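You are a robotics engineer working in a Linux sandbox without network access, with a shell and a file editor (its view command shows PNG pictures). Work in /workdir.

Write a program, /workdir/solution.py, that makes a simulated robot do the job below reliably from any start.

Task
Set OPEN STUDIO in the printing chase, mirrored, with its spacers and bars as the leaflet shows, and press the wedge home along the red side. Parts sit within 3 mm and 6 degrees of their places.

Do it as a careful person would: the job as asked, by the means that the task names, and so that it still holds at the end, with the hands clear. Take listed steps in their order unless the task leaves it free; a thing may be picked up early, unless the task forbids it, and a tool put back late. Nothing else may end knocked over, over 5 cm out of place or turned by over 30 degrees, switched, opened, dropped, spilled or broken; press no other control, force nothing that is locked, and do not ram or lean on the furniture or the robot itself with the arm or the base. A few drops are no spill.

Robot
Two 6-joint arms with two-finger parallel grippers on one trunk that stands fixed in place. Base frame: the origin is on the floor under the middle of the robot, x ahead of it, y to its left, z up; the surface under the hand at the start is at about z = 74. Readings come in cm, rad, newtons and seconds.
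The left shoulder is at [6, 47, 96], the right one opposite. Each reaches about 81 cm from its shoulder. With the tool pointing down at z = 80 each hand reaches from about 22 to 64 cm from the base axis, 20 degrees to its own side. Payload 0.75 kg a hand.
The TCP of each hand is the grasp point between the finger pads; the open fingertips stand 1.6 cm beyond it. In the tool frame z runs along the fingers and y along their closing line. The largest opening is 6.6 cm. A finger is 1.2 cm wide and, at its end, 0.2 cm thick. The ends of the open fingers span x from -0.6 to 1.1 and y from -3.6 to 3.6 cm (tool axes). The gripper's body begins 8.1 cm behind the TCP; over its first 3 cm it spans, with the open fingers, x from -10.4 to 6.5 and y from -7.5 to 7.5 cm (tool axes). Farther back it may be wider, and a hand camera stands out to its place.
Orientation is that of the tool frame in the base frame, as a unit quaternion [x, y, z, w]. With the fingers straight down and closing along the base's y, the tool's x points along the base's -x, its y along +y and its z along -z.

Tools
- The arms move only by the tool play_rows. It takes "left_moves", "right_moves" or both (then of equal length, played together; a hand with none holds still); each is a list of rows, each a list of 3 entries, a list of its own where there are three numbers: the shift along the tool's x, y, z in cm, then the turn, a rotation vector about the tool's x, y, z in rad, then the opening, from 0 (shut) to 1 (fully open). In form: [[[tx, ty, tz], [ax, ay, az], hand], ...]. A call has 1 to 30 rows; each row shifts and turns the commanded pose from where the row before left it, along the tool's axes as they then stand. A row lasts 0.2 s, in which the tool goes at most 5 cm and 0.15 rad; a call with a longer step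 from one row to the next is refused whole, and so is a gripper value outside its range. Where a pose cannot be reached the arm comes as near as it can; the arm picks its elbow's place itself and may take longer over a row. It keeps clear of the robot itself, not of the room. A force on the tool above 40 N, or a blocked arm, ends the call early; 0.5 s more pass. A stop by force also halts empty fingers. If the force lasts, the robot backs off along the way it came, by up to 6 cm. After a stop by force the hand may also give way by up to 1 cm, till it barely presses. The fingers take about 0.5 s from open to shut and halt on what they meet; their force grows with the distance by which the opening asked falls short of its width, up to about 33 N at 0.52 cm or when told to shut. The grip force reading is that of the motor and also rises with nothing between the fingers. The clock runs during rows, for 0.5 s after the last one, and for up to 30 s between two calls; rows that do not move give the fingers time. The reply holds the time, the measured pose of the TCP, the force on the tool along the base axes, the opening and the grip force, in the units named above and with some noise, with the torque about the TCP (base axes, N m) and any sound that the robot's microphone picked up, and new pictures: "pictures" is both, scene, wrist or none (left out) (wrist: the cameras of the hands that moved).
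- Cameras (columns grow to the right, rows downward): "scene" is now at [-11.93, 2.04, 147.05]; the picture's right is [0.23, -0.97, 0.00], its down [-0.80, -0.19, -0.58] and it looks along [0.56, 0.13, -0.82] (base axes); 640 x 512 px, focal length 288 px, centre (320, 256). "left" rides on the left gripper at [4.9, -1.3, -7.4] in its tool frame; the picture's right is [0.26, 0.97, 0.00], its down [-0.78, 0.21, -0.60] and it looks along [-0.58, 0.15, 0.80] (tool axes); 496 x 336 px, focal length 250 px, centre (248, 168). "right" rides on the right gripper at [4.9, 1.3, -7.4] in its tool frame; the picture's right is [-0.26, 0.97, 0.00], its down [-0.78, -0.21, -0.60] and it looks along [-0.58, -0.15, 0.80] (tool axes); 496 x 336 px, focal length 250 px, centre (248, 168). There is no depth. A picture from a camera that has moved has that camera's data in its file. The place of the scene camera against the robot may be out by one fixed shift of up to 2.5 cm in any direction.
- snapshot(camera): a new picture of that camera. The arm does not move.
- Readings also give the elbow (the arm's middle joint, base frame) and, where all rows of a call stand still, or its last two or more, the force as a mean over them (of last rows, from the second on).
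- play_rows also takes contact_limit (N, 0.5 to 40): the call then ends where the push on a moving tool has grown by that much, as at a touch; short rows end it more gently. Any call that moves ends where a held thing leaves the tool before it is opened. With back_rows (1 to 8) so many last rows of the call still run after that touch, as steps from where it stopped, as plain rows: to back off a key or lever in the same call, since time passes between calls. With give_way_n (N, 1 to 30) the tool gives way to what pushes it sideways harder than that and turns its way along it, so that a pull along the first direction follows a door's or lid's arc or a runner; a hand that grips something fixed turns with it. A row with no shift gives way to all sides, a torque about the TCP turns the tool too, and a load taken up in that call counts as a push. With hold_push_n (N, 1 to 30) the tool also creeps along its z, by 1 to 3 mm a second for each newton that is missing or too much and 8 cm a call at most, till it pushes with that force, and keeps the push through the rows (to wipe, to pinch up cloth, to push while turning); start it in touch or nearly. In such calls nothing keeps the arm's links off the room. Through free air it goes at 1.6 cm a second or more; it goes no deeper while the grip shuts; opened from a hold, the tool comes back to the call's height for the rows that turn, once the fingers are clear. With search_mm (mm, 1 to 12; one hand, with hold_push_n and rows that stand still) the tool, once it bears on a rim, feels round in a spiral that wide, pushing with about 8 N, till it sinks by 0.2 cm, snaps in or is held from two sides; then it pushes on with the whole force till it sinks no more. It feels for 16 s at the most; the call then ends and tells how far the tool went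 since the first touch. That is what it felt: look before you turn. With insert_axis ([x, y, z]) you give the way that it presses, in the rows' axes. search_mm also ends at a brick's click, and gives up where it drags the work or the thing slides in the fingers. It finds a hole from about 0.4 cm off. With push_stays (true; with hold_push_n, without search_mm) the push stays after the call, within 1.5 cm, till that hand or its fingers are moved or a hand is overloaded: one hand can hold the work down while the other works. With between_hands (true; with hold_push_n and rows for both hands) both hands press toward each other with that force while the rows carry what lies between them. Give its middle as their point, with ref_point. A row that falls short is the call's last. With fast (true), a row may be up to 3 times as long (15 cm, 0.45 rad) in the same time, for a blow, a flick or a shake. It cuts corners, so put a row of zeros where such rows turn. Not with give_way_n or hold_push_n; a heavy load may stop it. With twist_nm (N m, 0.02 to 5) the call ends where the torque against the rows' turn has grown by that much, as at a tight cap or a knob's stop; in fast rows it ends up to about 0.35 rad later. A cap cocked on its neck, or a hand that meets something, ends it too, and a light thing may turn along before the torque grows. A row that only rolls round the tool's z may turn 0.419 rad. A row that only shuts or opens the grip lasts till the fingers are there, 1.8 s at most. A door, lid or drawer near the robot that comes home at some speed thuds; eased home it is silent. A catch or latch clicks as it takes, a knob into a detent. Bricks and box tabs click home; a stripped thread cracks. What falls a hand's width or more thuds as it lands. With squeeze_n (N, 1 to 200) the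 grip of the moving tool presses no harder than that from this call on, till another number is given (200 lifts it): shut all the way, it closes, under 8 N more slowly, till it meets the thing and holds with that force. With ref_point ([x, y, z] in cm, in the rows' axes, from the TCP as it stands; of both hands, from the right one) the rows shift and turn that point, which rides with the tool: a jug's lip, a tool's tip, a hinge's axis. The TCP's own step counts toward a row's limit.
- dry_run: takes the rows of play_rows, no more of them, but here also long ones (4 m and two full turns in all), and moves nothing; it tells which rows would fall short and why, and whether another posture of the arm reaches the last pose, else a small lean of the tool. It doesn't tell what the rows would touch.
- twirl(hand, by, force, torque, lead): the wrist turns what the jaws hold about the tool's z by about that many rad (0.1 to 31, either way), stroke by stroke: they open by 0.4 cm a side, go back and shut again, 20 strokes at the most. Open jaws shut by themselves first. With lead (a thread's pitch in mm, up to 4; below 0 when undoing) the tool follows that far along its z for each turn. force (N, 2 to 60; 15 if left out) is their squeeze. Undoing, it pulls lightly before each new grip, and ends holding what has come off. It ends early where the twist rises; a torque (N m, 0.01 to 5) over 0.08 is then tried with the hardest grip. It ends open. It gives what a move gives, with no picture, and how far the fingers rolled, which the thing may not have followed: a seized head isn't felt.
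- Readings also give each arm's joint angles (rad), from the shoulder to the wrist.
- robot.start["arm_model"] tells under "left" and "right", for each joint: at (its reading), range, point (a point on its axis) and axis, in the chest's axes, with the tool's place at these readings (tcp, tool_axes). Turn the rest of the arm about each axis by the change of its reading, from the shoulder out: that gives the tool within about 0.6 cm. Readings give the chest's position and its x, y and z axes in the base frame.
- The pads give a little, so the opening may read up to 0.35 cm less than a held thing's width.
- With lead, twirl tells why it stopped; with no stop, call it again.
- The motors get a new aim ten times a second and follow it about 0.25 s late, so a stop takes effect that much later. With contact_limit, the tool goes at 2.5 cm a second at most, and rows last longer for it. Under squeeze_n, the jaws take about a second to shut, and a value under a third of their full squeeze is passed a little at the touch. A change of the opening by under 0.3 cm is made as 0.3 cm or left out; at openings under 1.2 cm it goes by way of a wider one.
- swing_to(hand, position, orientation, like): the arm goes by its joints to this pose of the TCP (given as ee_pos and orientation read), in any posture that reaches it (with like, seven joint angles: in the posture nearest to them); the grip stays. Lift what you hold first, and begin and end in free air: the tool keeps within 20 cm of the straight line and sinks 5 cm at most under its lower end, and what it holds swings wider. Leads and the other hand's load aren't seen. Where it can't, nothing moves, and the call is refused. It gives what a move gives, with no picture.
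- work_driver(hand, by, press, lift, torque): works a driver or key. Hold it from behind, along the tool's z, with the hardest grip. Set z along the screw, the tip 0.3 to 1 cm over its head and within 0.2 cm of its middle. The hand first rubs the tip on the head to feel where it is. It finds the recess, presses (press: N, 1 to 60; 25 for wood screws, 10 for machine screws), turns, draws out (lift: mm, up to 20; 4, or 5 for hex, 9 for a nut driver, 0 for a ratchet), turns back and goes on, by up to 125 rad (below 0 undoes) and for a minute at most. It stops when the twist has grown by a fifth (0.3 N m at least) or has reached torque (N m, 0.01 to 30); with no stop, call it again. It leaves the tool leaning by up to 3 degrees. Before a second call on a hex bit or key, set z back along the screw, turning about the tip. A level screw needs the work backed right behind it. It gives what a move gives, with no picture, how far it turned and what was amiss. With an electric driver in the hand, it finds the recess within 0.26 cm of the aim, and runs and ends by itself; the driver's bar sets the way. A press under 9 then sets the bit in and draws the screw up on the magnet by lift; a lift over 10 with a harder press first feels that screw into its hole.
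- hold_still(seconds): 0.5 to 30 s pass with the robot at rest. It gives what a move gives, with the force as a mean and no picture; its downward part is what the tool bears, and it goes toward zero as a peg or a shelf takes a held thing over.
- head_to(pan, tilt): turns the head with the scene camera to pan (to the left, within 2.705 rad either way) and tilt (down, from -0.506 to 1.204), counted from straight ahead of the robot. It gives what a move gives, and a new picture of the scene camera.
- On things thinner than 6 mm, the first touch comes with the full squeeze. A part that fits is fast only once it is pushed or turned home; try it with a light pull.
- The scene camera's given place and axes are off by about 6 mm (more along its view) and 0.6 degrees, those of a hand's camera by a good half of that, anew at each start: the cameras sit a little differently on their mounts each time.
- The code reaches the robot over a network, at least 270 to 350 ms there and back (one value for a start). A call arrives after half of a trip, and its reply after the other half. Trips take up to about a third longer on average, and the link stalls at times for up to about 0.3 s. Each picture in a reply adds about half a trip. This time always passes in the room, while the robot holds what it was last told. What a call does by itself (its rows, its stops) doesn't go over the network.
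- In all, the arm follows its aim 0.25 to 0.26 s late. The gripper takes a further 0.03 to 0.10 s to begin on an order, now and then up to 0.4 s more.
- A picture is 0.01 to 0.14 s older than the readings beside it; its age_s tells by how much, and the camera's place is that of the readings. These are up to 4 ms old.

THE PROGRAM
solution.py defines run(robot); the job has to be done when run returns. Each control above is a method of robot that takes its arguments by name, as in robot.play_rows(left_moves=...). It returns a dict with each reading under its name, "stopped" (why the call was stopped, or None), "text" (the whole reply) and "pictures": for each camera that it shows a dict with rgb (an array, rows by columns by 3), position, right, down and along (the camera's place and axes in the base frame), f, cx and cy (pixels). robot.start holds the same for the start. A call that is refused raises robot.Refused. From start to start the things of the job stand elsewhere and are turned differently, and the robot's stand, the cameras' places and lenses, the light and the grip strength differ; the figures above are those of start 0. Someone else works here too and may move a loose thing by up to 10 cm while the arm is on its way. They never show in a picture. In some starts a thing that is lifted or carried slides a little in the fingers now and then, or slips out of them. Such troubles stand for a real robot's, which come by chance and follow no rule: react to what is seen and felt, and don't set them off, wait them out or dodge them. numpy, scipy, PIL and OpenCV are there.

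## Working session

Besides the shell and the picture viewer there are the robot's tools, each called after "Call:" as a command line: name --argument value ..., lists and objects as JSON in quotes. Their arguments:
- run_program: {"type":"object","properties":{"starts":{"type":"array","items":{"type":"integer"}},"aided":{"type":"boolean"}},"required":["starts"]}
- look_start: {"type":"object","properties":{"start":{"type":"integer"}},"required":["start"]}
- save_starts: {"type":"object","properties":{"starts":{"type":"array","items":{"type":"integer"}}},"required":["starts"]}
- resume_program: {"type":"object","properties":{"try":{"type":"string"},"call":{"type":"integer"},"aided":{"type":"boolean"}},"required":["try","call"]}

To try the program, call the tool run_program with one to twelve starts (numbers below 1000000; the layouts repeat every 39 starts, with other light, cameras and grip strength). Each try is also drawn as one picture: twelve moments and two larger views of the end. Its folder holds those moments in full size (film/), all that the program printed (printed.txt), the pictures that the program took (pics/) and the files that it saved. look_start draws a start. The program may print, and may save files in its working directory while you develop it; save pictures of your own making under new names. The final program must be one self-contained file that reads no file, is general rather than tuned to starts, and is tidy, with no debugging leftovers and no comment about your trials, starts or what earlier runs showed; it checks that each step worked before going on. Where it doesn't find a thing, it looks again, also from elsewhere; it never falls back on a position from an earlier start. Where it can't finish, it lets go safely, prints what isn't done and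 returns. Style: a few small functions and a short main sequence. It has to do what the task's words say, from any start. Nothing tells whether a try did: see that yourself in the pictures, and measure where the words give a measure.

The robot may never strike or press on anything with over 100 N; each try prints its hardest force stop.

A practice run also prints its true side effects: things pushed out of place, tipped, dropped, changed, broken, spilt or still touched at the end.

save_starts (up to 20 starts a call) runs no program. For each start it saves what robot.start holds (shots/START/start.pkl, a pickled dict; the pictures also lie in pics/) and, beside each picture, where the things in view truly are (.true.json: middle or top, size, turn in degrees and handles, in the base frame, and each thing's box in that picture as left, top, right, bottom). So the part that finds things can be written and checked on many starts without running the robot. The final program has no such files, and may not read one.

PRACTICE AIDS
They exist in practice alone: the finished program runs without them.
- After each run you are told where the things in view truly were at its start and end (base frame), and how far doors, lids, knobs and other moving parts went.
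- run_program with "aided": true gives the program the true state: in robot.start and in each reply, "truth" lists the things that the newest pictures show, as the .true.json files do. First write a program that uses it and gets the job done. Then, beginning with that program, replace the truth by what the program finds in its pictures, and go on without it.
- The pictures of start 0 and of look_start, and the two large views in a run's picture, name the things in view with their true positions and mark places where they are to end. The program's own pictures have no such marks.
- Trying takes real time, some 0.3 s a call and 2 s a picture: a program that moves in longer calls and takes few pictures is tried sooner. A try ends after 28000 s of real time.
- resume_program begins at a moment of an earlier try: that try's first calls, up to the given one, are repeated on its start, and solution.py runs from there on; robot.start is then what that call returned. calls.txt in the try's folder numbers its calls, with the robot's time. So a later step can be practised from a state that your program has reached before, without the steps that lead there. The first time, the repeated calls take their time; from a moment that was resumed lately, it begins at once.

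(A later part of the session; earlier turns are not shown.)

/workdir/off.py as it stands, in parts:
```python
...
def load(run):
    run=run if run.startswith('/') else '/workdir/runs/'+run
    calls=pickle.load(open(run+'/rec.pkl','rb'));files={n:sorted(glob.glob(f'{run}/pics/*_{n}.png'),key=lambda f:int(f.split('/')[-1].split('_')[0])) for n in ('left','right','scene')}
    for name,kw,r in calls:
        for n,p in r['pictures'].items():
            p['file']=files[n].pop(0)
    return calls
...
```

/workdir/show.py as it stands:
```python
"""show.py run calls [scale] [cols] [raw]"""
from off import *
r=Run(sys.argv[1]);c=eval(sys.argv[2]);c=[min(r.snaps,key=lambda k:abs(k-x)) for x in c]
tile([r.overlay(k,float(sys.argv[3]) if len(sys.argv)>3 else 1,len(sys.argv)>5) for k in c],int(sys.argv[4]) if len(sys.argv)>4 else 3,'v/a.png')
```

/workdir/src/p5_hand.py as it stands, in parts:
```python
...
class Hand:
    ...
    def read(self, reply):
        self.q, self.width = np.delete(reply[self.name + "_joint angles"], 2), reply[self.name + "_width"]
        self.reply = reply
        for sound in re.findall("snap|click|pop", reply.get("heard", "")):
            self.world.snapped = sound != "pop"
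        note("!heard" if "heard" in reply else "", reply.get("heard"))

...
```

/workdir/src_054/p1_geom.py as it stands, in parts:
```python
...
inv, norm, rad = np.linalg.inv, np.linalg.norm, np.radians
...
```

```bash
cd /workdir && export OMP_NUM_THREADS=1 && cat > t_gauge.py <<'E'
from off import *
import re,os,collections
rows=[]
for d in sorted(glob.glob('runs/04[2-9]*')+glob.glob('runs/05*')):
    if not os.path.exists(d+'/rec.pkl') or not os.path.exists(d+'/log.txt'): continue
    L=open(d+'/log.txt').read().split('\n')
    G=[(i,re.match(r'\s*(\d+) !gauge spacer#(\d+) ([\d.]+) ([\d.]+)',l)) for i,l in enumerate(L)];G=[(i,m) for i,m in G if m]
    if not G: continue
    C=pickle.load(open(d+'/rec.pkl','rb'))
    full=[float(l.split()[4])-float(l.split()[3]) for l in L if re.match(r'\s*\d+ take [A-Z]#',l)]
    for i,m in G:
        call=int(m[1]);r=C[call][2];hand='left' if 'left_moves' in C[call][1] else 'right';pos=np.array(r[hand+'_ee_pos'])
        def near(rng):
            for k in rng:
                t=[t for t in C[k][2].get('truth',[]) if 'spacer' in t['name'] and norm((t['centre']-pos)[:2])<4] if C[k][2]['pictures'] else []
                if t: return min(t,key=lambda t:norm(t['centre']-pos))
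        a,b=near(range(call,max(0,call-30),-1)),near(range(call,min(len(C),call+30)))
        if a: rows.append((float(m[3]),float(m[4]),a['tilt'],b and b['tilt'],a['centre'][2],r[hand+'_finger_force'],round(np.median(full),2) if full else None,d[5:],call))
rows.sort(key=lambda r:r[0])
side=lambda t:45<t<135
print(collections.Counter((r[0],'side' if side(r[2]) else 'up') for r in rows))
for r in rows:
    if side(r[2]) or r[0]<1.74 or r[0]>1.8: print(r)
E
python3 t_gauge.py | sed 's/np.float64//g'; python3 show.py 055_start289 "[118,128,139,153]" 1.5 2
```

```text
Counter({(1.74, 'up'): 115, (1.75, 'up'): 104, (1.73, 'up'): 46, (1.76, 'up'): 38, (1.65, 'side'): 14, (1.66, 'side'): 5, (1.63, 'side'): 4, (1.78, 'up'): 4, (1.79, 'up'): 4, (1.85, 'up'): 3, (1.72, 'up'): 2, (1.77, 'up'): 2, (1.81, 'up'): 2, (1.64, 'side'): 1, (1.72, 'side'): 1, (1.8, 'up'): 1, (1.83, 'up'): 1, (1.88, 'up'): 1, (1.9, 'up'): 1})
(1.63, 1.8, 90, 90, 74.9, 9.7, (-0.11), '044_start81', 263)
(1.63, 1.8, 90, 90, 74.9, 9.5, (-0.11), '052_start211', 597)
(1.63, 1.8, 90, 90, 74.9, 8.5, (-0.11), '052_start216', 308)
(1.63, 1.8, 90, 90, 74.9, 8.7, (-0.12), '054_start273', 224)
(1.64, 1.8, 90, 90, 74.9, 7.8, (-0.12), '053_start250', 123)
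(1.65, 1.8, 90, 90, 74.9, 8.3, (-0.13), '042_start12', 232)
(1.65, 1.8, 90, 90, 74.9, 9.2, (-0.11), '042_start16', 126)
(1.65, 1.8, 90, 90, 74.9, 7.9, (-0.13), '043_start39', 249)
(1.65, 1.8, 90, 90, 74.9, 8.0, (-0.13), '043_start60', 298)
(1.65, 1.8, 90, 90, 74.9, 8.6, (-0.13), '047_start172', 123)
(1.65, 1.8, 90, 90, 74.9, 7.7, (-0.12), '050_start195', 236)
(1.65, 1.8, 90, 90, 74.9, 8.4, (-0.12), '050_start207', 236)
(1.65, 1.8, 90, 90, 74.9, 8.3, (-0.11), '052_start221', 231)
(1.65, 1.8, 90, 90, 74.9, 8.6, (-0.13), '053_start243', 249)
(1.65, 1.8, 90, 90, 74.9, 8.9, (-0.13), '053_start243', 320)
(1.65, 1.8, 90, 90, 74.9, 9.6, (-0.12), '053_start260', 227)
(1.65, 1.8, 90, 90, 74.9, 8.0, (-0.12), '054_start276', 106)
(1.65, 1.8, 90, 90, 74.9, 7.8, (-0.1), '054_start282', 241)
(1.65, 1.8, 90, 90, 74.9, 8.5, (-0.12), '055_start285', 232)
(1.66, 1.8, 90, 90, 74.9, 8.2, (-0.12), '042_start9', 255)
(1.66, 1.8, 90, 90, 74.9, 9.5, (-0.11), '044_start104', 231)
(1.66, 1.8, 90, 90, 74.9, 8.8, (-0.12), '047_start165', 239)
(1.66, 1.8, 90, 90, 74.9, 8.0, (-0.14), '050_start198', 248)
(1.66, 1.8, 90, 90, 74.9, 8.6, (-0.12), '055_start294', 253)
(1.72, 1.8, 0, 0, 75.6, 8.5, (-0.12), '050_start197', 134)
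(1.72, 1.8, 0, 0, 74.8, 8.7, (-0.12), '050_start197', 301)
(1.72, 1.8, 90, 90, 74.9, 7.9, (-0.12), '055_start289', 123)
(1.73, 1.8, 0, 0, 75.6, 8.6, (-0.12), '042_start11', 249)
(1.73, 1.8, 0, 0, 74.8, 9.4, (-0.12), '042_start11', 297)
(1.73, 1.8, 0, 0, 74.8, 8.8, (-0.12), '042_start9', 282)
(1.73, 1.8, 0, 0, 75.6, 8.7, (-0.13), '043_start39', 83)
(1.73, 1.8, 0, 0, 74.8, 8.6, (-0.13), '043_start59', 118)
(1.73, 1.8, 0, 0, 75.6, 9.1, (-0.13), '043_start59', 263)
(1.73, 1.8, 0, 0, 75.6, 8.8, (-0.14), '043_start70', 242)
(1.73, 1.8, 0, 0, 74.8, 9.3, (-0.14), '043_start70', 272)
(1.73, 1.8, 0, 0, 75.6, 8.5, (-0.11), '044_start104', 82)
(1.73, 1.8, 0, 0, 74.8, 8.1, (-0.11), '044_start104', 257)
(1.73, 1.8, 0, 0, 75.6, 8.5, (-0.12), '044_start84', 107)
(1.73, 1.8, 14, 14, 75.2, 8.3, (-0.12), '044_start84', 262)
(1.73, 1.8, 0, 0, 74.8, 8.2, (-0.12), '044_start84', 287)
(1.73, 1.8, 0, 0, 75.6, 8.6, (-0.11), '045_start101', 112)
(1.73, 1.8, 0, 0, 75.6, 9.7, (-0.11), '045_start101', 256)
(1.73, 1.8, 0, 0, 74.8, 8.3, (-0.11), '045_start112', 90)
(1.73, 1.8, 0, 0, 75.6, 8.9, (-0.13), '045_start140', 245)
(1.73, 1.8, 0, 0, 74.8, 8.9, (-0.13), '045_start140', 270)
(1.73, 1.8, 0, 0, 74.8, 8.5, (-0.11), '047_start139', 307)
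(1.73, 1.8, 0, 0, 75.6, 9.2, (-0.12), '047_start165', 99)
(1.73, 1.8, 0, 0, 75.6, 9.0, (-0.12), '047_start176', 96)
(1.73, 1.8, 0, 0, 75.6, 8.7, (-0.12), '047_start176', 230)
(1.73, 1.8, 0, 0, 74.8, 8.7, (-0.12), '047_start176', 255)
(1.73, 1.8, 0, 0, 75.6, 8.8, (-0.14), '050_start198', 96)
(1.73, 1.8, 0, 0, 74.8, 8.3, (-0.1), '050_start203', 93)
(1.73, 1.8, 0, 0, 75.6, 8.8, (-0.1), '050_start203', 277)
(1.73, 1.8, 0, 0, 74.8, 8.4, (-0.14), '050_start209', 104)
(1.73, 1.8, 17, 17, 75.3, 8.9, (-0.14), '050_start209', 283)
(1.73, 1.8, 0, 0, 74.8, 8.8, (-0.14), '050_start209', 316)
(1.73, 1.8, 0, 0, 74.8, 9.1, None, '051_start203', 45)
(1.73, 1.8, 0, 0, 75.6, 8.9, (-0.11), '052_start211', 605)
(1.73, 1.8, 0, 0, 74.8, 8.5, (-0.11), '052_start211', 798)
(1.73, 1.8, 0, 0, 74.8, 9.0, (-0.11), '052_start211', 1650)
(1.73, 1.8, 0, 0, 74.8, 8.5, (-0.11), '052_start211', 1661)
(1.73, 1.7, 0, 0, 74.8, 9.0, (-0.12), '052_start213', 301)
(1.73, 1.8, 0, 0, 74.8, 8.8, (-0.12), '052_start213', 327)
(1.73, 1.8, 0, 0, 74.8, 8.8, (-0.12), '052_start213', 378)
(1.73, 1.8, 0, 0, 75.6, 8.2, (-0.14), '052_start222', 141)
(1.73, 1.8, 0, 0, 74.8, 9.0, (-0.14), '052_start222', 287)
(1.73, 1.8, 0, 0, 75.6, 8.4, (-0.14), '053_start236', 92)
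(1.73, 1.8, 0, 0, 75.6, 8.8, (-0.13), '053_start243', 98)
(1.73, 1.8, 0, 0, 74.8, 9.1, (-0.13), '053_start243', 271)
(1.73, 1.8, 159, 180, 78.3, 8.3, (-0.13), '053_start243', 347)
(1.73, 1.8, 0, 0, 75.6, 8.3, (-0.12), '054_start273', 86)
(1.73, 1.8, 0, 0, 75.6, 8.2, (-0.12), '054_start284', 89)
(1.73, 1.8, 0, 0, 74.8, 9.1, (-0.12), '054_start284', 250)
(1.81, 1.8, 0, 0, 74.8, 9.0, (-0.11), '042_start5', 303)
(1.81, 1.8, 0, 0, 75.6, 8.7, (-0.12), '055_start294', 126)
(1.83, 1.8, 0, 0, 74.8, 8.0, (-0.12), '053_start272', 278)
(1.85, 1.8, 0, 0, 75.6, 8.0, (-0.11), '042_start5', 93)
(1.85, 1.8, 0, 0, 75.6, 8.4, (-0.11), '047_start161', 93)
(1.85, 1.8, 0, 0, 74.8, 7.3, (-0.11), '047_start187', 159)
(1.88, 1.8, 0, 0, 75.6, 8.4, (-0.12), '054_start278', 91)
(1.9, 1.8, 0, 0, 74.8, 8.9, (-0.12), '055_start286', 285)
```

View /workdir/v/a.png

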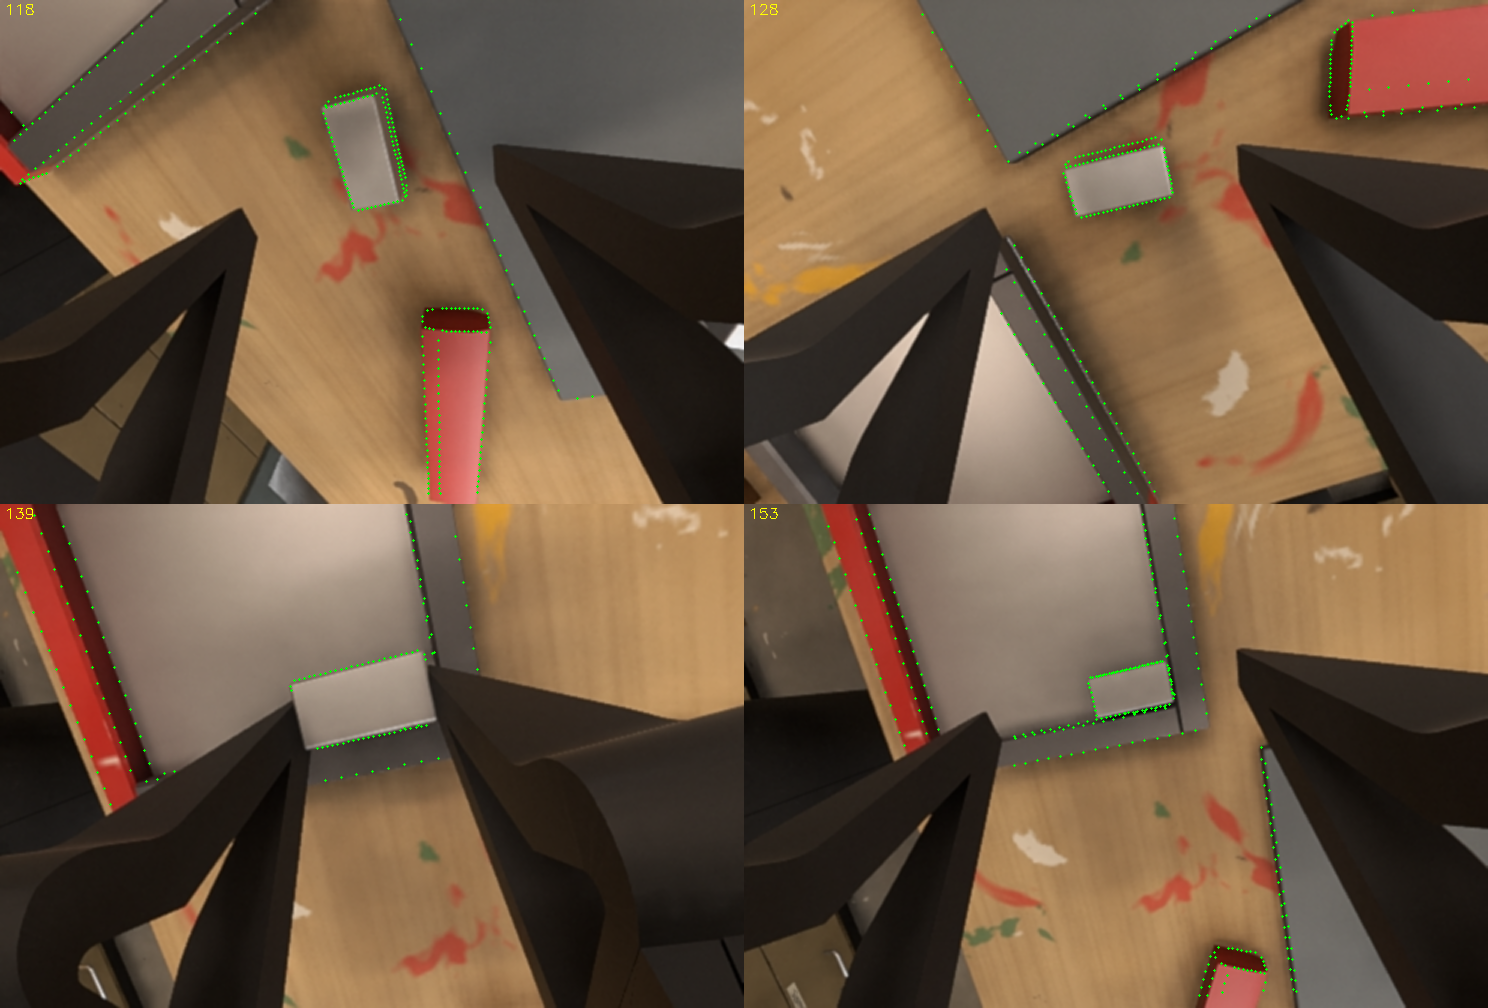

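```bash
cd /workdir && wc -l src/*.py && cat src/p8_work.py
```

```text
    90 src/dev.py
   137 src/p1_geom.py
   186 src/p2_shapes.py
   384 src/p3_vision.py
   380 src/p4_world.py
   349 src/p5_hand.py
   113 src/p6_survey.py
   284 src/p7_plan.py
   519 src/p8_work.py
  2442 total


# ---------------------------------------------------------------- picking up and putting down

PRESS = 0.25                                        # how far a part is sent beyond what it is to touch
TOP_FELT = 1.27                                     # least opening on the wedge's top in a light pinch
PATIENCE = 150                                      # pictures spent on one aim at the most
FINGER_ROOM = dict(bar=1.25, I=0.85, wedge=0.15)    # how far short of its slot a part is let go


def hover_over(move, thing):
    """Look at a thing from just over its grip, and once more if it is not quite where it was thought."""
    hand, world = move.hand, move.hand.world
    hand.opening, world.focus = OPENING, thing
    for _ in range(2):
        planned = thing.pose
        hand.travel(approach(thing.pose, move.grip, [HOVER])[0])
        hand.see()
        if thing.seen < world.count or thing not in world.things:
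            thing.misses = max(thing.misses, 1)
            raise Trouble(f"the {thing.kind} is not where it was")
        change = twist_between(planned, thing.pose)
        if norm(change[3:]) > 0.4 or not hand.reaches(thing.pose @ move.grip):
            raise Trouble(f"the {thing.kind} lies otherwise than it seemed")
        if norm(change[:3]) < 1:
            break


def pick(move, thing, squeeze=200):
    """Go down over a thing and take it."""
    hand, world = move.hand, move.hand.world
    hover_over(move, thing)
    tightness, hand.opening = way_in(hand, thing, move.grip, move.width)
    if tightness >= NEVER:
        raise Trouble(f"no room for the fingers beside the {thing.kind}")
    hover, near, grip = approach(thing.pose, move.grip, (HOVER, 1.5, 0))
    try:
        hand.settle(near, 0.12)
        if thing.kind == "wedge" and thing.upright:
            check_foot(move, thing)
        hand.settle(grip, 0.12)
        hand.take(thing, move.width, squeeze)
    except Trouble:
        thing.cramped, thing.gauged = thing.fallen and world.in_chase(thing), False
        thing.failures.append(hover)
        hand.line(hover)
        raise


def check_load(hand):
    """Take a picture and make sure that the thing is still in the fingers."""
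    hand.see()
    if abs(hand.width - hand.held_width) > 0.4 or hand.held.seen < hand.world.count:
        raise Trouble(f"the {hand.held.kind} does not sit in the fingers as it should")


def check_foot(move, wedge):
    """Pinch the very edge of a wedge that seems to be upright, for its narrow foot looks much like its top."""
    hand, opening = move.hand, move.hand.opening
    for pose in approach(wedge.pose, move.grip, GRIP_DEPTH["wedge"] - np.arange(-0.6, 0.7, 0.3)):
        hand.settle(pose)
        hand.set_opening(0, squeeze_n=10)
        width = hand.width
        note("!foot", width, inv(wedge.pose) @ hand.pose @ inv(FROM_TIPS))
        hand.set_opening(opening)
        if width > 0.7:
            wedge.detail = np.inf       # no picture is to overrule what was felt
            break
    if 0.7 < width < TOP_FELT:
        wedge.pose = wedge.pose @ turn(X, np.pi)
        if hand.other.held:
            hand.other.grasp = hand.other.grasp @ turn(X, np.pi)
        raise Trouble("the wedge has its foot on the other side")


def withdraw(hand):
    """Rise from what the fingers have let go or pushed, and look at it."""
    hand.rise(HOVER)
    hand.opening = OPENING
    hand.rise(2.5)
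    return hand.see()


def put_down(hand, target):
    """Carry the held thing to a pose on the table, let go and look at it."""
    thing, planned = hand.held, hand.grasp
    hand.travel(shift(HOVER * Z) @ target @ inv(planned))
    hand.see()
    pose = target @ inv(hand.grasp)
    if not (hand.reaches(pose) and hand.clearance(pose[None], hand_balls(OPENING))[0] > 0):
        pose = target @ inv(planned)
        pose[2, 3] += TABLE + 0.1 + thing.shape.height(pose @ hand.grasp) - (pose @ hand.grasp)[2, 3]
    hand.line(shift(0.6 * Z) @ pose)
    hand.line(pose, learn=False)
    hand.release(1.0)
    if abs(hand.pose[2, 1]) > 0.4:      # one finger is under the thing
        hand.rise(2, -hand.pose[:3, 2])
    withdraw(hand)


def stow(hand):
    """Put the held thing down on the nearest free place, the way up that suits the grip."""
    thing, level = hand.held, levelled(DOWN @ hand.grasp)
    thing.staged = False
    spots = free_spots(hand.world, thing, shift(-level[:3, 3]) @ level)
    spots[:, 2, 3] += 0.1
    poses = spots @ inv(hand.grasp)
    costs = reach_cost(hand, poses) + 0.05 * norm(spots[:, :3, 3] - thing.position, axis=1)
    balls = hand_balls(round(hand.held_width + 1.2, 1))
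    clear = (k for k in np.argsort(costs)[:(costs < NEVER).sum()] if hand.clearance(poses[k][None], balls)[0] > 0.1)
    for k in itertools.islice(clear, 0, 60, 4):
        with contextlib.suppress(NoWay):
            return put_down(hand, spots[k])
    raise Trouble(f"no free place for the {thing.kind}")


def restage(world, *things):
    """Move the first of the things that can be gripped to where it is easier to take to its seat."""
    for thing in things:
        world.focus = thing
        move = plan_staging(world, thing, work_place(world) @ dict(layout())[thing.kind])
        note("!stage", thing, thing.pose, move.hand, move.cost, move.target)
        if move.cost < NEVER and not thing.cramped:
            break
    else:
        return drag(world, thing)
    move.hand.make_way()
    pick(move, thing)
    move.hand.rise(HOVER)
    put_down(move.hand, move.target)
    thing.staged = True


def gauge(world, spacer):
    """Feel how wide a spacer is, for it looks the same when it lies on its side."""
    grips, widths, costs = grip_choices(spacer.kind, spacer.pose)
    move = cheapest(world, spacer, (grips, widths, costs + NEVER * (widths > 2)), lambda *_: (0, None))
    if move.cost > 4:
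        return restage(world, spacer)
    move.hand.make_way()
    pick(move, spacer, squeeze=10)
    note("!gauge", spacer, move.hand.width, move.width)
    if (move.hand.width > 1.71) != (move.width > 1.75):
        spacer.pose = spacer.pose @ turn(Y, np.pi / 2)
    move.hand.release(1)
    move.hand.rise(HOVER)
    spacer.gauged = True


def hand_over(move, seat):
    """Pass the held wedge to the other hand, which takes it by its top; gives that hand's move to the seat."""
    giver, wedge, world = move.hand, move.hand.held, move.hand.world
    note("!handover", wedge.pose, move.hand, move.cost, move.grip, move.target)
    giver.travel(move.target @ inv(giver.grasp))
    check_load(giver)
    wedge.held = False
    world.reset(wedge, wedge.pose, TUMBLED * (1.5, 1.5, 2, 0.5, 0.5, 0.5))
    move = plan_seating(world, wedge, seat)
    note("!taking", wedge.pose, move.hand, move.cost, move.grip)
    if move.cost >= NEVER:
        raise Trouble("the other hand cannot take the wedge")
    move.hand.out = True
    pick(move, wedge)
    giver.release(1.5)
    giver.rise(4, -giver.pose[:3, 2])
    giver.park()
    return move


def recover(world):
    """Get the hands free and empty, should a step have gone wrong."""
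    for hand in world.hands:
        if hand.held and hand.width < hand.held_width - 0.4:
            thing = hand.held
            note("!dropped", thing, thing.pose)
            hand.release(1)
            thing.misses = 1
        if hand.out and hand.pose[2, 3] < TABLE + 5:
            hand.rise(HOVER)
    for hand in world.hands:
        if hand.held:
            hand.make_way()
            stow(hand)


def persist(aim, tries, step, world, *arguments):
    """Repeat a step till it tells that its aim is met, or till the tries or the patience are used up."""
    cause, count, last = "too many steps", None, world.count + PATIENCE
    for _ in range(tries):
        if world.count > last:
            break
        try:
            recover(world)
            if count == world.count and world.focus:    # the last try saw nothing new, so look from another side
                look(world, world.focus.position, 12 + 1.5 * world.focus.shape.radius, RANDOM.normal(-0.1, 0.3, 3) + Z)
            count = world.count
            if step(world, *arguments):
                return
        except (Trouble, ValueError, world.robot.Refused) as trouble:
            note("!trouble", trouble, "" if isinstance(trouble, Trouble) else traceback.format_exc())
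            cause = trouble
            world.doubt()
    raise Trouble(f"could not {aim} ({cause})")


# ---------------------------------------------------------------- pushing with the fingertips

def reach_in(world, path, opening, **manner):
    """Start the fingertips on a path in the chase's frame; gives the hand and its poses from the third on."""
    cost, hand, poses = plan_push(world, np.array(path), opening, **manner)
    if cost > NEVER / 2:
        raise Trouble("no hand reaches there")
    hand.make_way()
    hand.opening = OPENING
    hand.travel(world.chase.pose @ poses[0])
    hand.see()
    guide = manner.get("touched", world.chase)
    if guide.seen < world.count - 1:
        see_chase(world)
        raise Trouble(f"the {guide.kind} was out of sight")
    poses = world.chase.pose @ poses
    hand.set_opening(opening)
    hand.settle(poses[1])
    return hand, poses[2:]


def see_chase(world):
    """Look at the chase where it should be, or else search for it."""
    place = world.chase.position
    hand, picture = look(world, place, 22)
    if not (picture and world.shown("chase")):
        find_chase(world, hand or world.hands[0], place)


def in_the_way(world, goal):
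    """The loose parts that the chase would run into on its way to a goal."""
    way = twist_between(world.chase.pose, goal)
    lane = Solids([(SHAPES["chase"], nudged(world.chase.pose, way * share)) for share in (0.5, 1)])
    return [thing for thing in world.loose() if lane.distance(apply(thing.pose, thing.shape.corners)).min() < 1.5]


def slide(hand, end, goal, down=0):
    """Move the chase to a goal with a hand that has to go to a pose for that, and ease off."""
    hand.shove(end, down)
    hand.world.slide_chase(shift((hand.pose[:3, 3] - end[:3, 3]) * (1, 1, 0)) @ goal, 0.7)
    hand.ease(0 * Z)


def draw_chase(world):
    """Take the empty chase by its red wall and draw it to the work place; True once it is there."""
    see_chase(world)
    goal, wall = work_place(world), shift(0, -INNER[1] - 0.6, FLOOR + 0.35)
    note("!chase", world.chase.pose, goal)
    if norm(twist_between(world.chase.pose, goal) * (1, 0.4, 0, 0, 0, 10)) < 1.4:
        return True
    if obstacles := in_the_way(world, goal):
        return restage(world, *obstacles)
    path = [shift(5 * Z) @ wall, shift(1.5 * Z) @ wall, wall, inv(world.chase.pose) @ goal @ wall]
    hand, (grip, end) = reach_in(world, path, 3.4, steady=True)
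    hand.settle(grip, 0.2)
    hand.set_opening(0, squeeze_n=200)
    if hand.width > 0.7:
        slide(hand, end, goal)
    hand.set_opening(3.4)
    hand.rise(5)
    return False


def push_chase(world):
    """Push the chase back to where it stood, with two fingertips on its red wall; True once it is there."""
    see_chase(world)
    goal, wall = shift(-0.5 * X) @ world.home, shift(0, -INNER[1] - 1.9, 0.6 - RIM)
    note("!chase", world.chase.pose, goal)
    if world.chase.position[0] > goal[0, 3] - 1.5:
        return True
    if obstacles := in_the_way(world, goal):
        return restage(world, *obstacles)
    before, there = wall @ shift(-0.9 * Y), inv(world.chase.pose) @ goal @ wall
    path = [shift(5 * Z) @ before, shift(1.6 * Z) @ before, before, there, there @ shift(2 * Y)]
    hand, (down, end, _) = reach_in(world, path, OPENING, facing=turn(Z, np.pi / 2) @ turn(Y, -0.39))
    hand.line(down)
    slide(hand, end, goal, down=3)
    hand.rise(0.9, 0.5 * Z - X)
    hand.rise(5)
    return False


def drag(world, thing):
    """Press the shut fingertips on a thing that cannot be gripped, and slide it to where it has more room."""
    way, top = roomier_place(world, thing), thing.position + thing.shape.height(thing.pose) * Z
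    stations = top + np.outer((4, 1, 0), Z)
    path = shift(apply(inv(world.chase.pose), np.r_[stations, [top + way * (1 + 0.3 / norm(way))]]))
    facing = min((turn(Z, angle) for angle in rad([0, 90, 45, 135])),
                 key=lambda facing: plan_push(world, path, 0, facing, True, thing)[0])
    note("!drag", thing, thing.pose, way)
    hand, poses = reach_in(world, path, 0, facing=facing, steady=True, touched=thing)
    touch, end = shift(-0.4 * Z) @ poses
    hand.line(touch, stride=0.4, learn=False)
    hand.shove(end, down=2)
    hand.ease(0 * Z)
    thing.cramped = False
    world.reset(thing, shift(way) @ thing.pose, TUMBLED * (2, 2, 0.5, 0.5, 0.5, 1.5))
    withdraw(hand)


def misfit(world, thing, slot):
    """Shift and turn of a part from its slot, in the chase's frame."""
    twists = [twist_between(slot, inv(world.chase.pose) @ pose) for pose in thing.pose @ thing.shape.alike]
    return min(twists, key=lambda twist: norm(twist[3:]))


def sits(world, thing, slot):
    """Whether a part is on the chase's floor and near enough to its slot to be pushed home."""
    limits = dict(bar=(0.45, 2.0, 0.3, 0.3, 0.04, 0.12), wedge=(0.45, 0.6, 0.9, 0.3, 0.05, 0.05),
                  I=(1.2, 1.15, 0.35, 0.2, 0.25, 0.3))
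    off = np.abs(misfit(world, thing, slot)) / limits.get(thing.kind, (1.2, 0.8, 0.35, 0.2, 0.25, 0.3))
    return off.max() < (1 if thing is world.forme[-1] else 1.5) and thing.misses < 2


def check_part(hand, thing):
    """Rise from a part in the chase, and see from there and from the red side how it lies."""
    first = withdraw(hand)
    _, second = look(hand.world, thing.position, 11 + 1.3 * thing.shape.radius, (-0.8, 0, 1), [hand, hand.other])
    hand.world.examine(thing, first, second or first)


def push_bar(world, bar, slot):
    """Push a bar up against its row with the back of one finger, nearer to the end that lags."""
    off = misfit(world, bar, slot)
    x, home = -np.clip(100 * off[5], -3, 3), slot[1, 3] - bar.shape.half[1]
    start = home + off[1] + x * off[5] - 0.75
    stations = (start, 5), (start, 1.45), (start + 1.1, 1.35), (start + 0.6, 0.8), (home - 0.1, 0.85), (home - 1, 1)
    hand, poses = reach_in(world, shift([(x, y - 2, FLOOR + z) for y, z in stations]), 4.0)
    for pose in poses:
        hand.line(pose, stride=0.4, learn=False)
    world.slide_chase(world.chase.pose, 0.2)
    world.lodge(bar, slot @ shift(0, -0.1, 0))
    withdraw(hand)
    note("!pushed", bar, misfit(world, bar, slot), bar.seen == world.count, true_misfit(bar.kind, slot))


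def press_wedge(world, wedge, slot):
    """Press straight down on the wedge with the shut fingertips, harder and harder, till it snaps home."""
    off = misfit(world, wedge, slot)
    top = (RANDOM.uniform(-3, 3) * wedge.pressed, off[1], wedge.shape.half[2] + max(off[2], 0))
    hand, (touch,) = reach_in(world, slot @ shift(top + np.outer((4, 0.7, 0), Z)), 0, lean_cost=1)
    hand.line(touch, learn=False)
    wedge.pressed = True
    for force in range(6, 40, 4):
        pressed = hand.bear(touch, -force * Z)
        note("!press", force, inv(world.chase.pose) @ hand.pose @ inv(FROM_TIPS), hand.reply[hand.name + "_wrist_force"])
        if world.snapped or not pressed or norm((hand.pose - touch)[:3, 3] * (1, 0.5, 0.6)) > 0.5:
            break
    hand.ease(0 * Z)
    world.lodge(wedge, slot @ shift(0, -0.15, 0.05))
    check_part(hand, wedge)
    note("!pressed", misfit(world, wedge, slot), wedge.seen == world.count, true_misfit("wedge", slot))


# ---------------------------------------------------------------- setting the parts

def seat_of(kind, slot):
    """Where in the chase a part is let go."""
    return slot @ shift(0, -FINGER_ROOM.get(kind, 0), 0)


def way_to_seat(world, hand, seat, lift):
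    """Poses in the chase's frame that bring the held part down beside its seat, then up against its neighbours."""
    half, (x, y, _) = hand.held.shape.half, seat[:3, 3]
    if half[0] > 4:         # a long part goes in one end first
        end = shift(half[0] * hand.side, 0, -half[2])
        tilted, side = seat @ end @ turn(Y, 0.09 * hand.side) @ inv(end), hand.side * X
        return [shift(-0.3 * side + 2.7 * Z) @ tilted, shift(-0.3 * side + 0.5 * Z) @ tilted,
                shift((0.15 + PRESS) * side + 0.5 * Z) @ tilted, shift(0.2 * side + lift * Z) @ seat]
    outlines = [apply(inv(world.chase.pose) @ part.pose, part.shape.corners) for part in world.things if part.placed]
    edge = min([corners[:, 0].min() for corners in outlines if abs(corners[:, 1].mean() - y) < 1.2], default=INNER[0])
    bar = min([corners[:, 1].min() for corners in outlines if corners[:, 1].mean() > y + 1.2], default=INNER[1])
    left, near = np.clip(edge - half[0] - x, -1.5, 0) - 0.42, np.clip(bar - half[1] - y - 0.25, -0.9, -0.45)
    steps = [(left, near, 2.7), (left, near, lift + 0.1), (PRESS, PRESS, lift)]
    if x - half[0] < 1 - INNER[0]:      # the last of a row meets its neighbour while still over the rim
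        steps[1:] = (left, near, 1.65), (PRESS, near, 1.55), (PRESS, near, lift), (0, -0.1, lift)
    elif half[0] < 0.7:                 # a narrow letter would tip if it fell, so it is stood on the floor
        steps = [(left, -0.1, 2.7), (left, -0.1, 0.4), (0.15, 0, 0.25), (PRESS, 0, -PRESS)]
    return list(shift(steps) @ seat)


def line_up(world, move, seat, turned):
    """Hover over a seat and see how the held part sits in the fingers; gives the hand's poses from there on."""
    hand, thing = move.hand, move.hand.held
    for attempt in range(3):
        hover = world.chase.pose @ way_to_seat(world, hand, seat, 0)[0] @ turned @ inv(hand.grasp)
        if attempt and norm(twist_between(hand.pose, hover) * (1, 1, 1, 8, 8, 8)) < 0.8:
            break
        hand.make_way()
        hand.travel(hover)
        check_load(hand)
        if not (attempt or world.shown("chase")):
            see_chase(world)
    to_hand = turned @ inv(hand.grasp)
    seated = world.chase.pose @ seat @ to_hand
    lift = min(lift_needed(hand, thing, seated, move.width, gap) + more for gap, more in ((0.1, 0), (-0.05, 0.4)))
    poses = world.chase.pose @ np.array(way_to_seat(world, hand, seat, min(lift, 1.5))) @ to_hand
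    if lift >= NEVER or not hand.reaches(poses).all():
        raise Trouble(f"the {thing.kind} cannot be set with this grip")
    return poses


def seat_part(world, move, seat):
    """Take the held part to its seat, pack it against its neighbours and let go."""
    hand, thing = move.hand, move.hand.held
    poses = line_up(world, move, seat, inv(world.chase.pose @ seat) @ move.target)
    for pose in poses[:2]:
        hand.settle(pose)
    for pose in poses[2:]:
        hand.line(pose, stride=0.4, learn=False)
        note("pushed", inv(world.chase.pose) @ thing.pose, hand.reply[hand.name + "_wrist_force"])
    push = (poses[-1] - poses[-2])[:3, 3] * (1, 1, 0)
    hand.ease(-0.16 * push / norm(push) - 0.06 * Z)
    note("eased", inv(world.chase.pose) @ thing.pose, hand.reply[hand.name + "_wrist_force"])
    hand.release(0.5)
    world.slide_chase(world.chase.pose, 0.1)
    world.lodge(thing, seat @ shift(-0.1 * (thing.shape.radius < 4), -0.05, 0.05))
    check_part(hand, thing)


def fetch(world, kind, slot):
    """Take one step toward having a part of this kind in its slot."""
    seat = seat_of(kind, slot)
    loose = [thing for thing in world.all(kind) if not thing.placed]
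    if world.lacks(kind):
        traces = [thing for thing in (*loose, world.focus)
                  if thing and thing.kind == kind and not (thing.sure and thing in world.things)]
        return search(world, [kind], traces[0].position if traces else world.home[:3, 3])
    strays = [thing for thing in world.loose() if thing.sure and world.in_chase(thing)]
    if strays and (len(strays) > 1 or strays[0].kind != kind):
        return restage(world, *sorted(strays, key=lambda thing: thing.position @ (4, -1, -9)))    # last in, first out
    choices = [thing for thing in strays or loose if thing.sure]
    plan = plan_handover if kind == "wedge" and not choices[0].upright else plan_seating
    move, thing = min(((plan(world, thing, world.chase.pose @ seat), thing) for thing in choices),
                      key=lambda pair: pair[0].cost)
    if kind == "spacer" and not thing.gauged:
        return gauge(world, thing)
    if move.cost > (NEVER - 1 if thing.staged else 6):
        return restage(world, thing)
    move.hand.make_way()
    pick(move, thing)
    move.hand.rise(HOVER)
    if plan is plan_handover:
        move = hand_over(move, world.chase.pose @ seat)
    world.snapped = False
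    seat_part(world, move, seat)
    note("!set", thing, move.hand, move.cost, misfit(world, thing, slot), thing.seen == world.count, true_misfit(kind, slot))
    return world.forme.append(thing)


def check_row(world):
    """Count a part that does not sit in the row being set as loose again, and those after it too."""
    first = max([number + 1 for number, thing in enumerate(world.forme[:-1]) if thing.kind == "bar"], default=0)
    for number, (thing, (_, slot)) in enumerate(zip(world.forme, layout())):
        note("!earlier" if not sits(world, thing, slot) else "", thing, thing.misses, misfit(world, thing, slot))
        if number >= first and not sits(world, thing, slot):
            for later in world.forme[number:]:
                later.placed = later.gauged = False
            del world.forme[number:]
            return


def set_part(world, number):
    """Work on a part of the forme; True once it sits in its slot, a bar against its row, the wedge home."""
    checkpoint(world)
    if world.snapped and len(world.forme) == len(layout()):
        return True
    check_row(world)
    if len(world.forme) <= number:
        return fetch(world, *layout()[len(world.forme)])
    thing, (kind, slot) = world.forme[number], layout()[number]
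    if kind == "bar" and misfit(world, thing, slot)[1] < -0.33:
        return push_bar(world, thing, slot)
    return press_wedge(world, thing, slot) if kind == "wedge" else True


def withdraw_arms(world):
    """Put down whatever is still held and move both hands clear of the work."""
    recover(world)
    for hand in sorted(world.hands, key=lambda hand: not hand.out):
        hand.park()
    return True


# ---------------------------------------------------------------- the job

def fill_chase(world):
    """Find the things, bring the chase within easy reach and set the parts in the leaflet's order."""
    persist("find the things", 3, survey, world)
    persist("draw the chase nearer", 12, draw_chase, world)
    for number, (kind, _) in enumerate(layout()):
        persist(f"set the {kind}, part {number + 1} of {len(layout())}", 24, set_part, world, number)


def return_chase(world):
    """Push the chase back to its place, and see that the wedge has stayed home."""
    if world.home is not None:
        persist("push the chase back", 8, push_chase, world)
    if len(world.forme) == len(layout()):
        persist("keep the wedge home", 6, set_part, world, len(layout()) - 1)


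def clear_hands(world):
    persist("move the hands clear", 3, withdraw_arms, world)


def run(robot):
    world = World(robot)
    for work in (fill_chase, return_chase, clear_hands):
        try:
            work(world)
        except Exception as trouble:        # whatever has failed, the hands are still to be cleared
            note("!failed", traceback.format_exc())
            print(f"Not done: {trouble}.")
```

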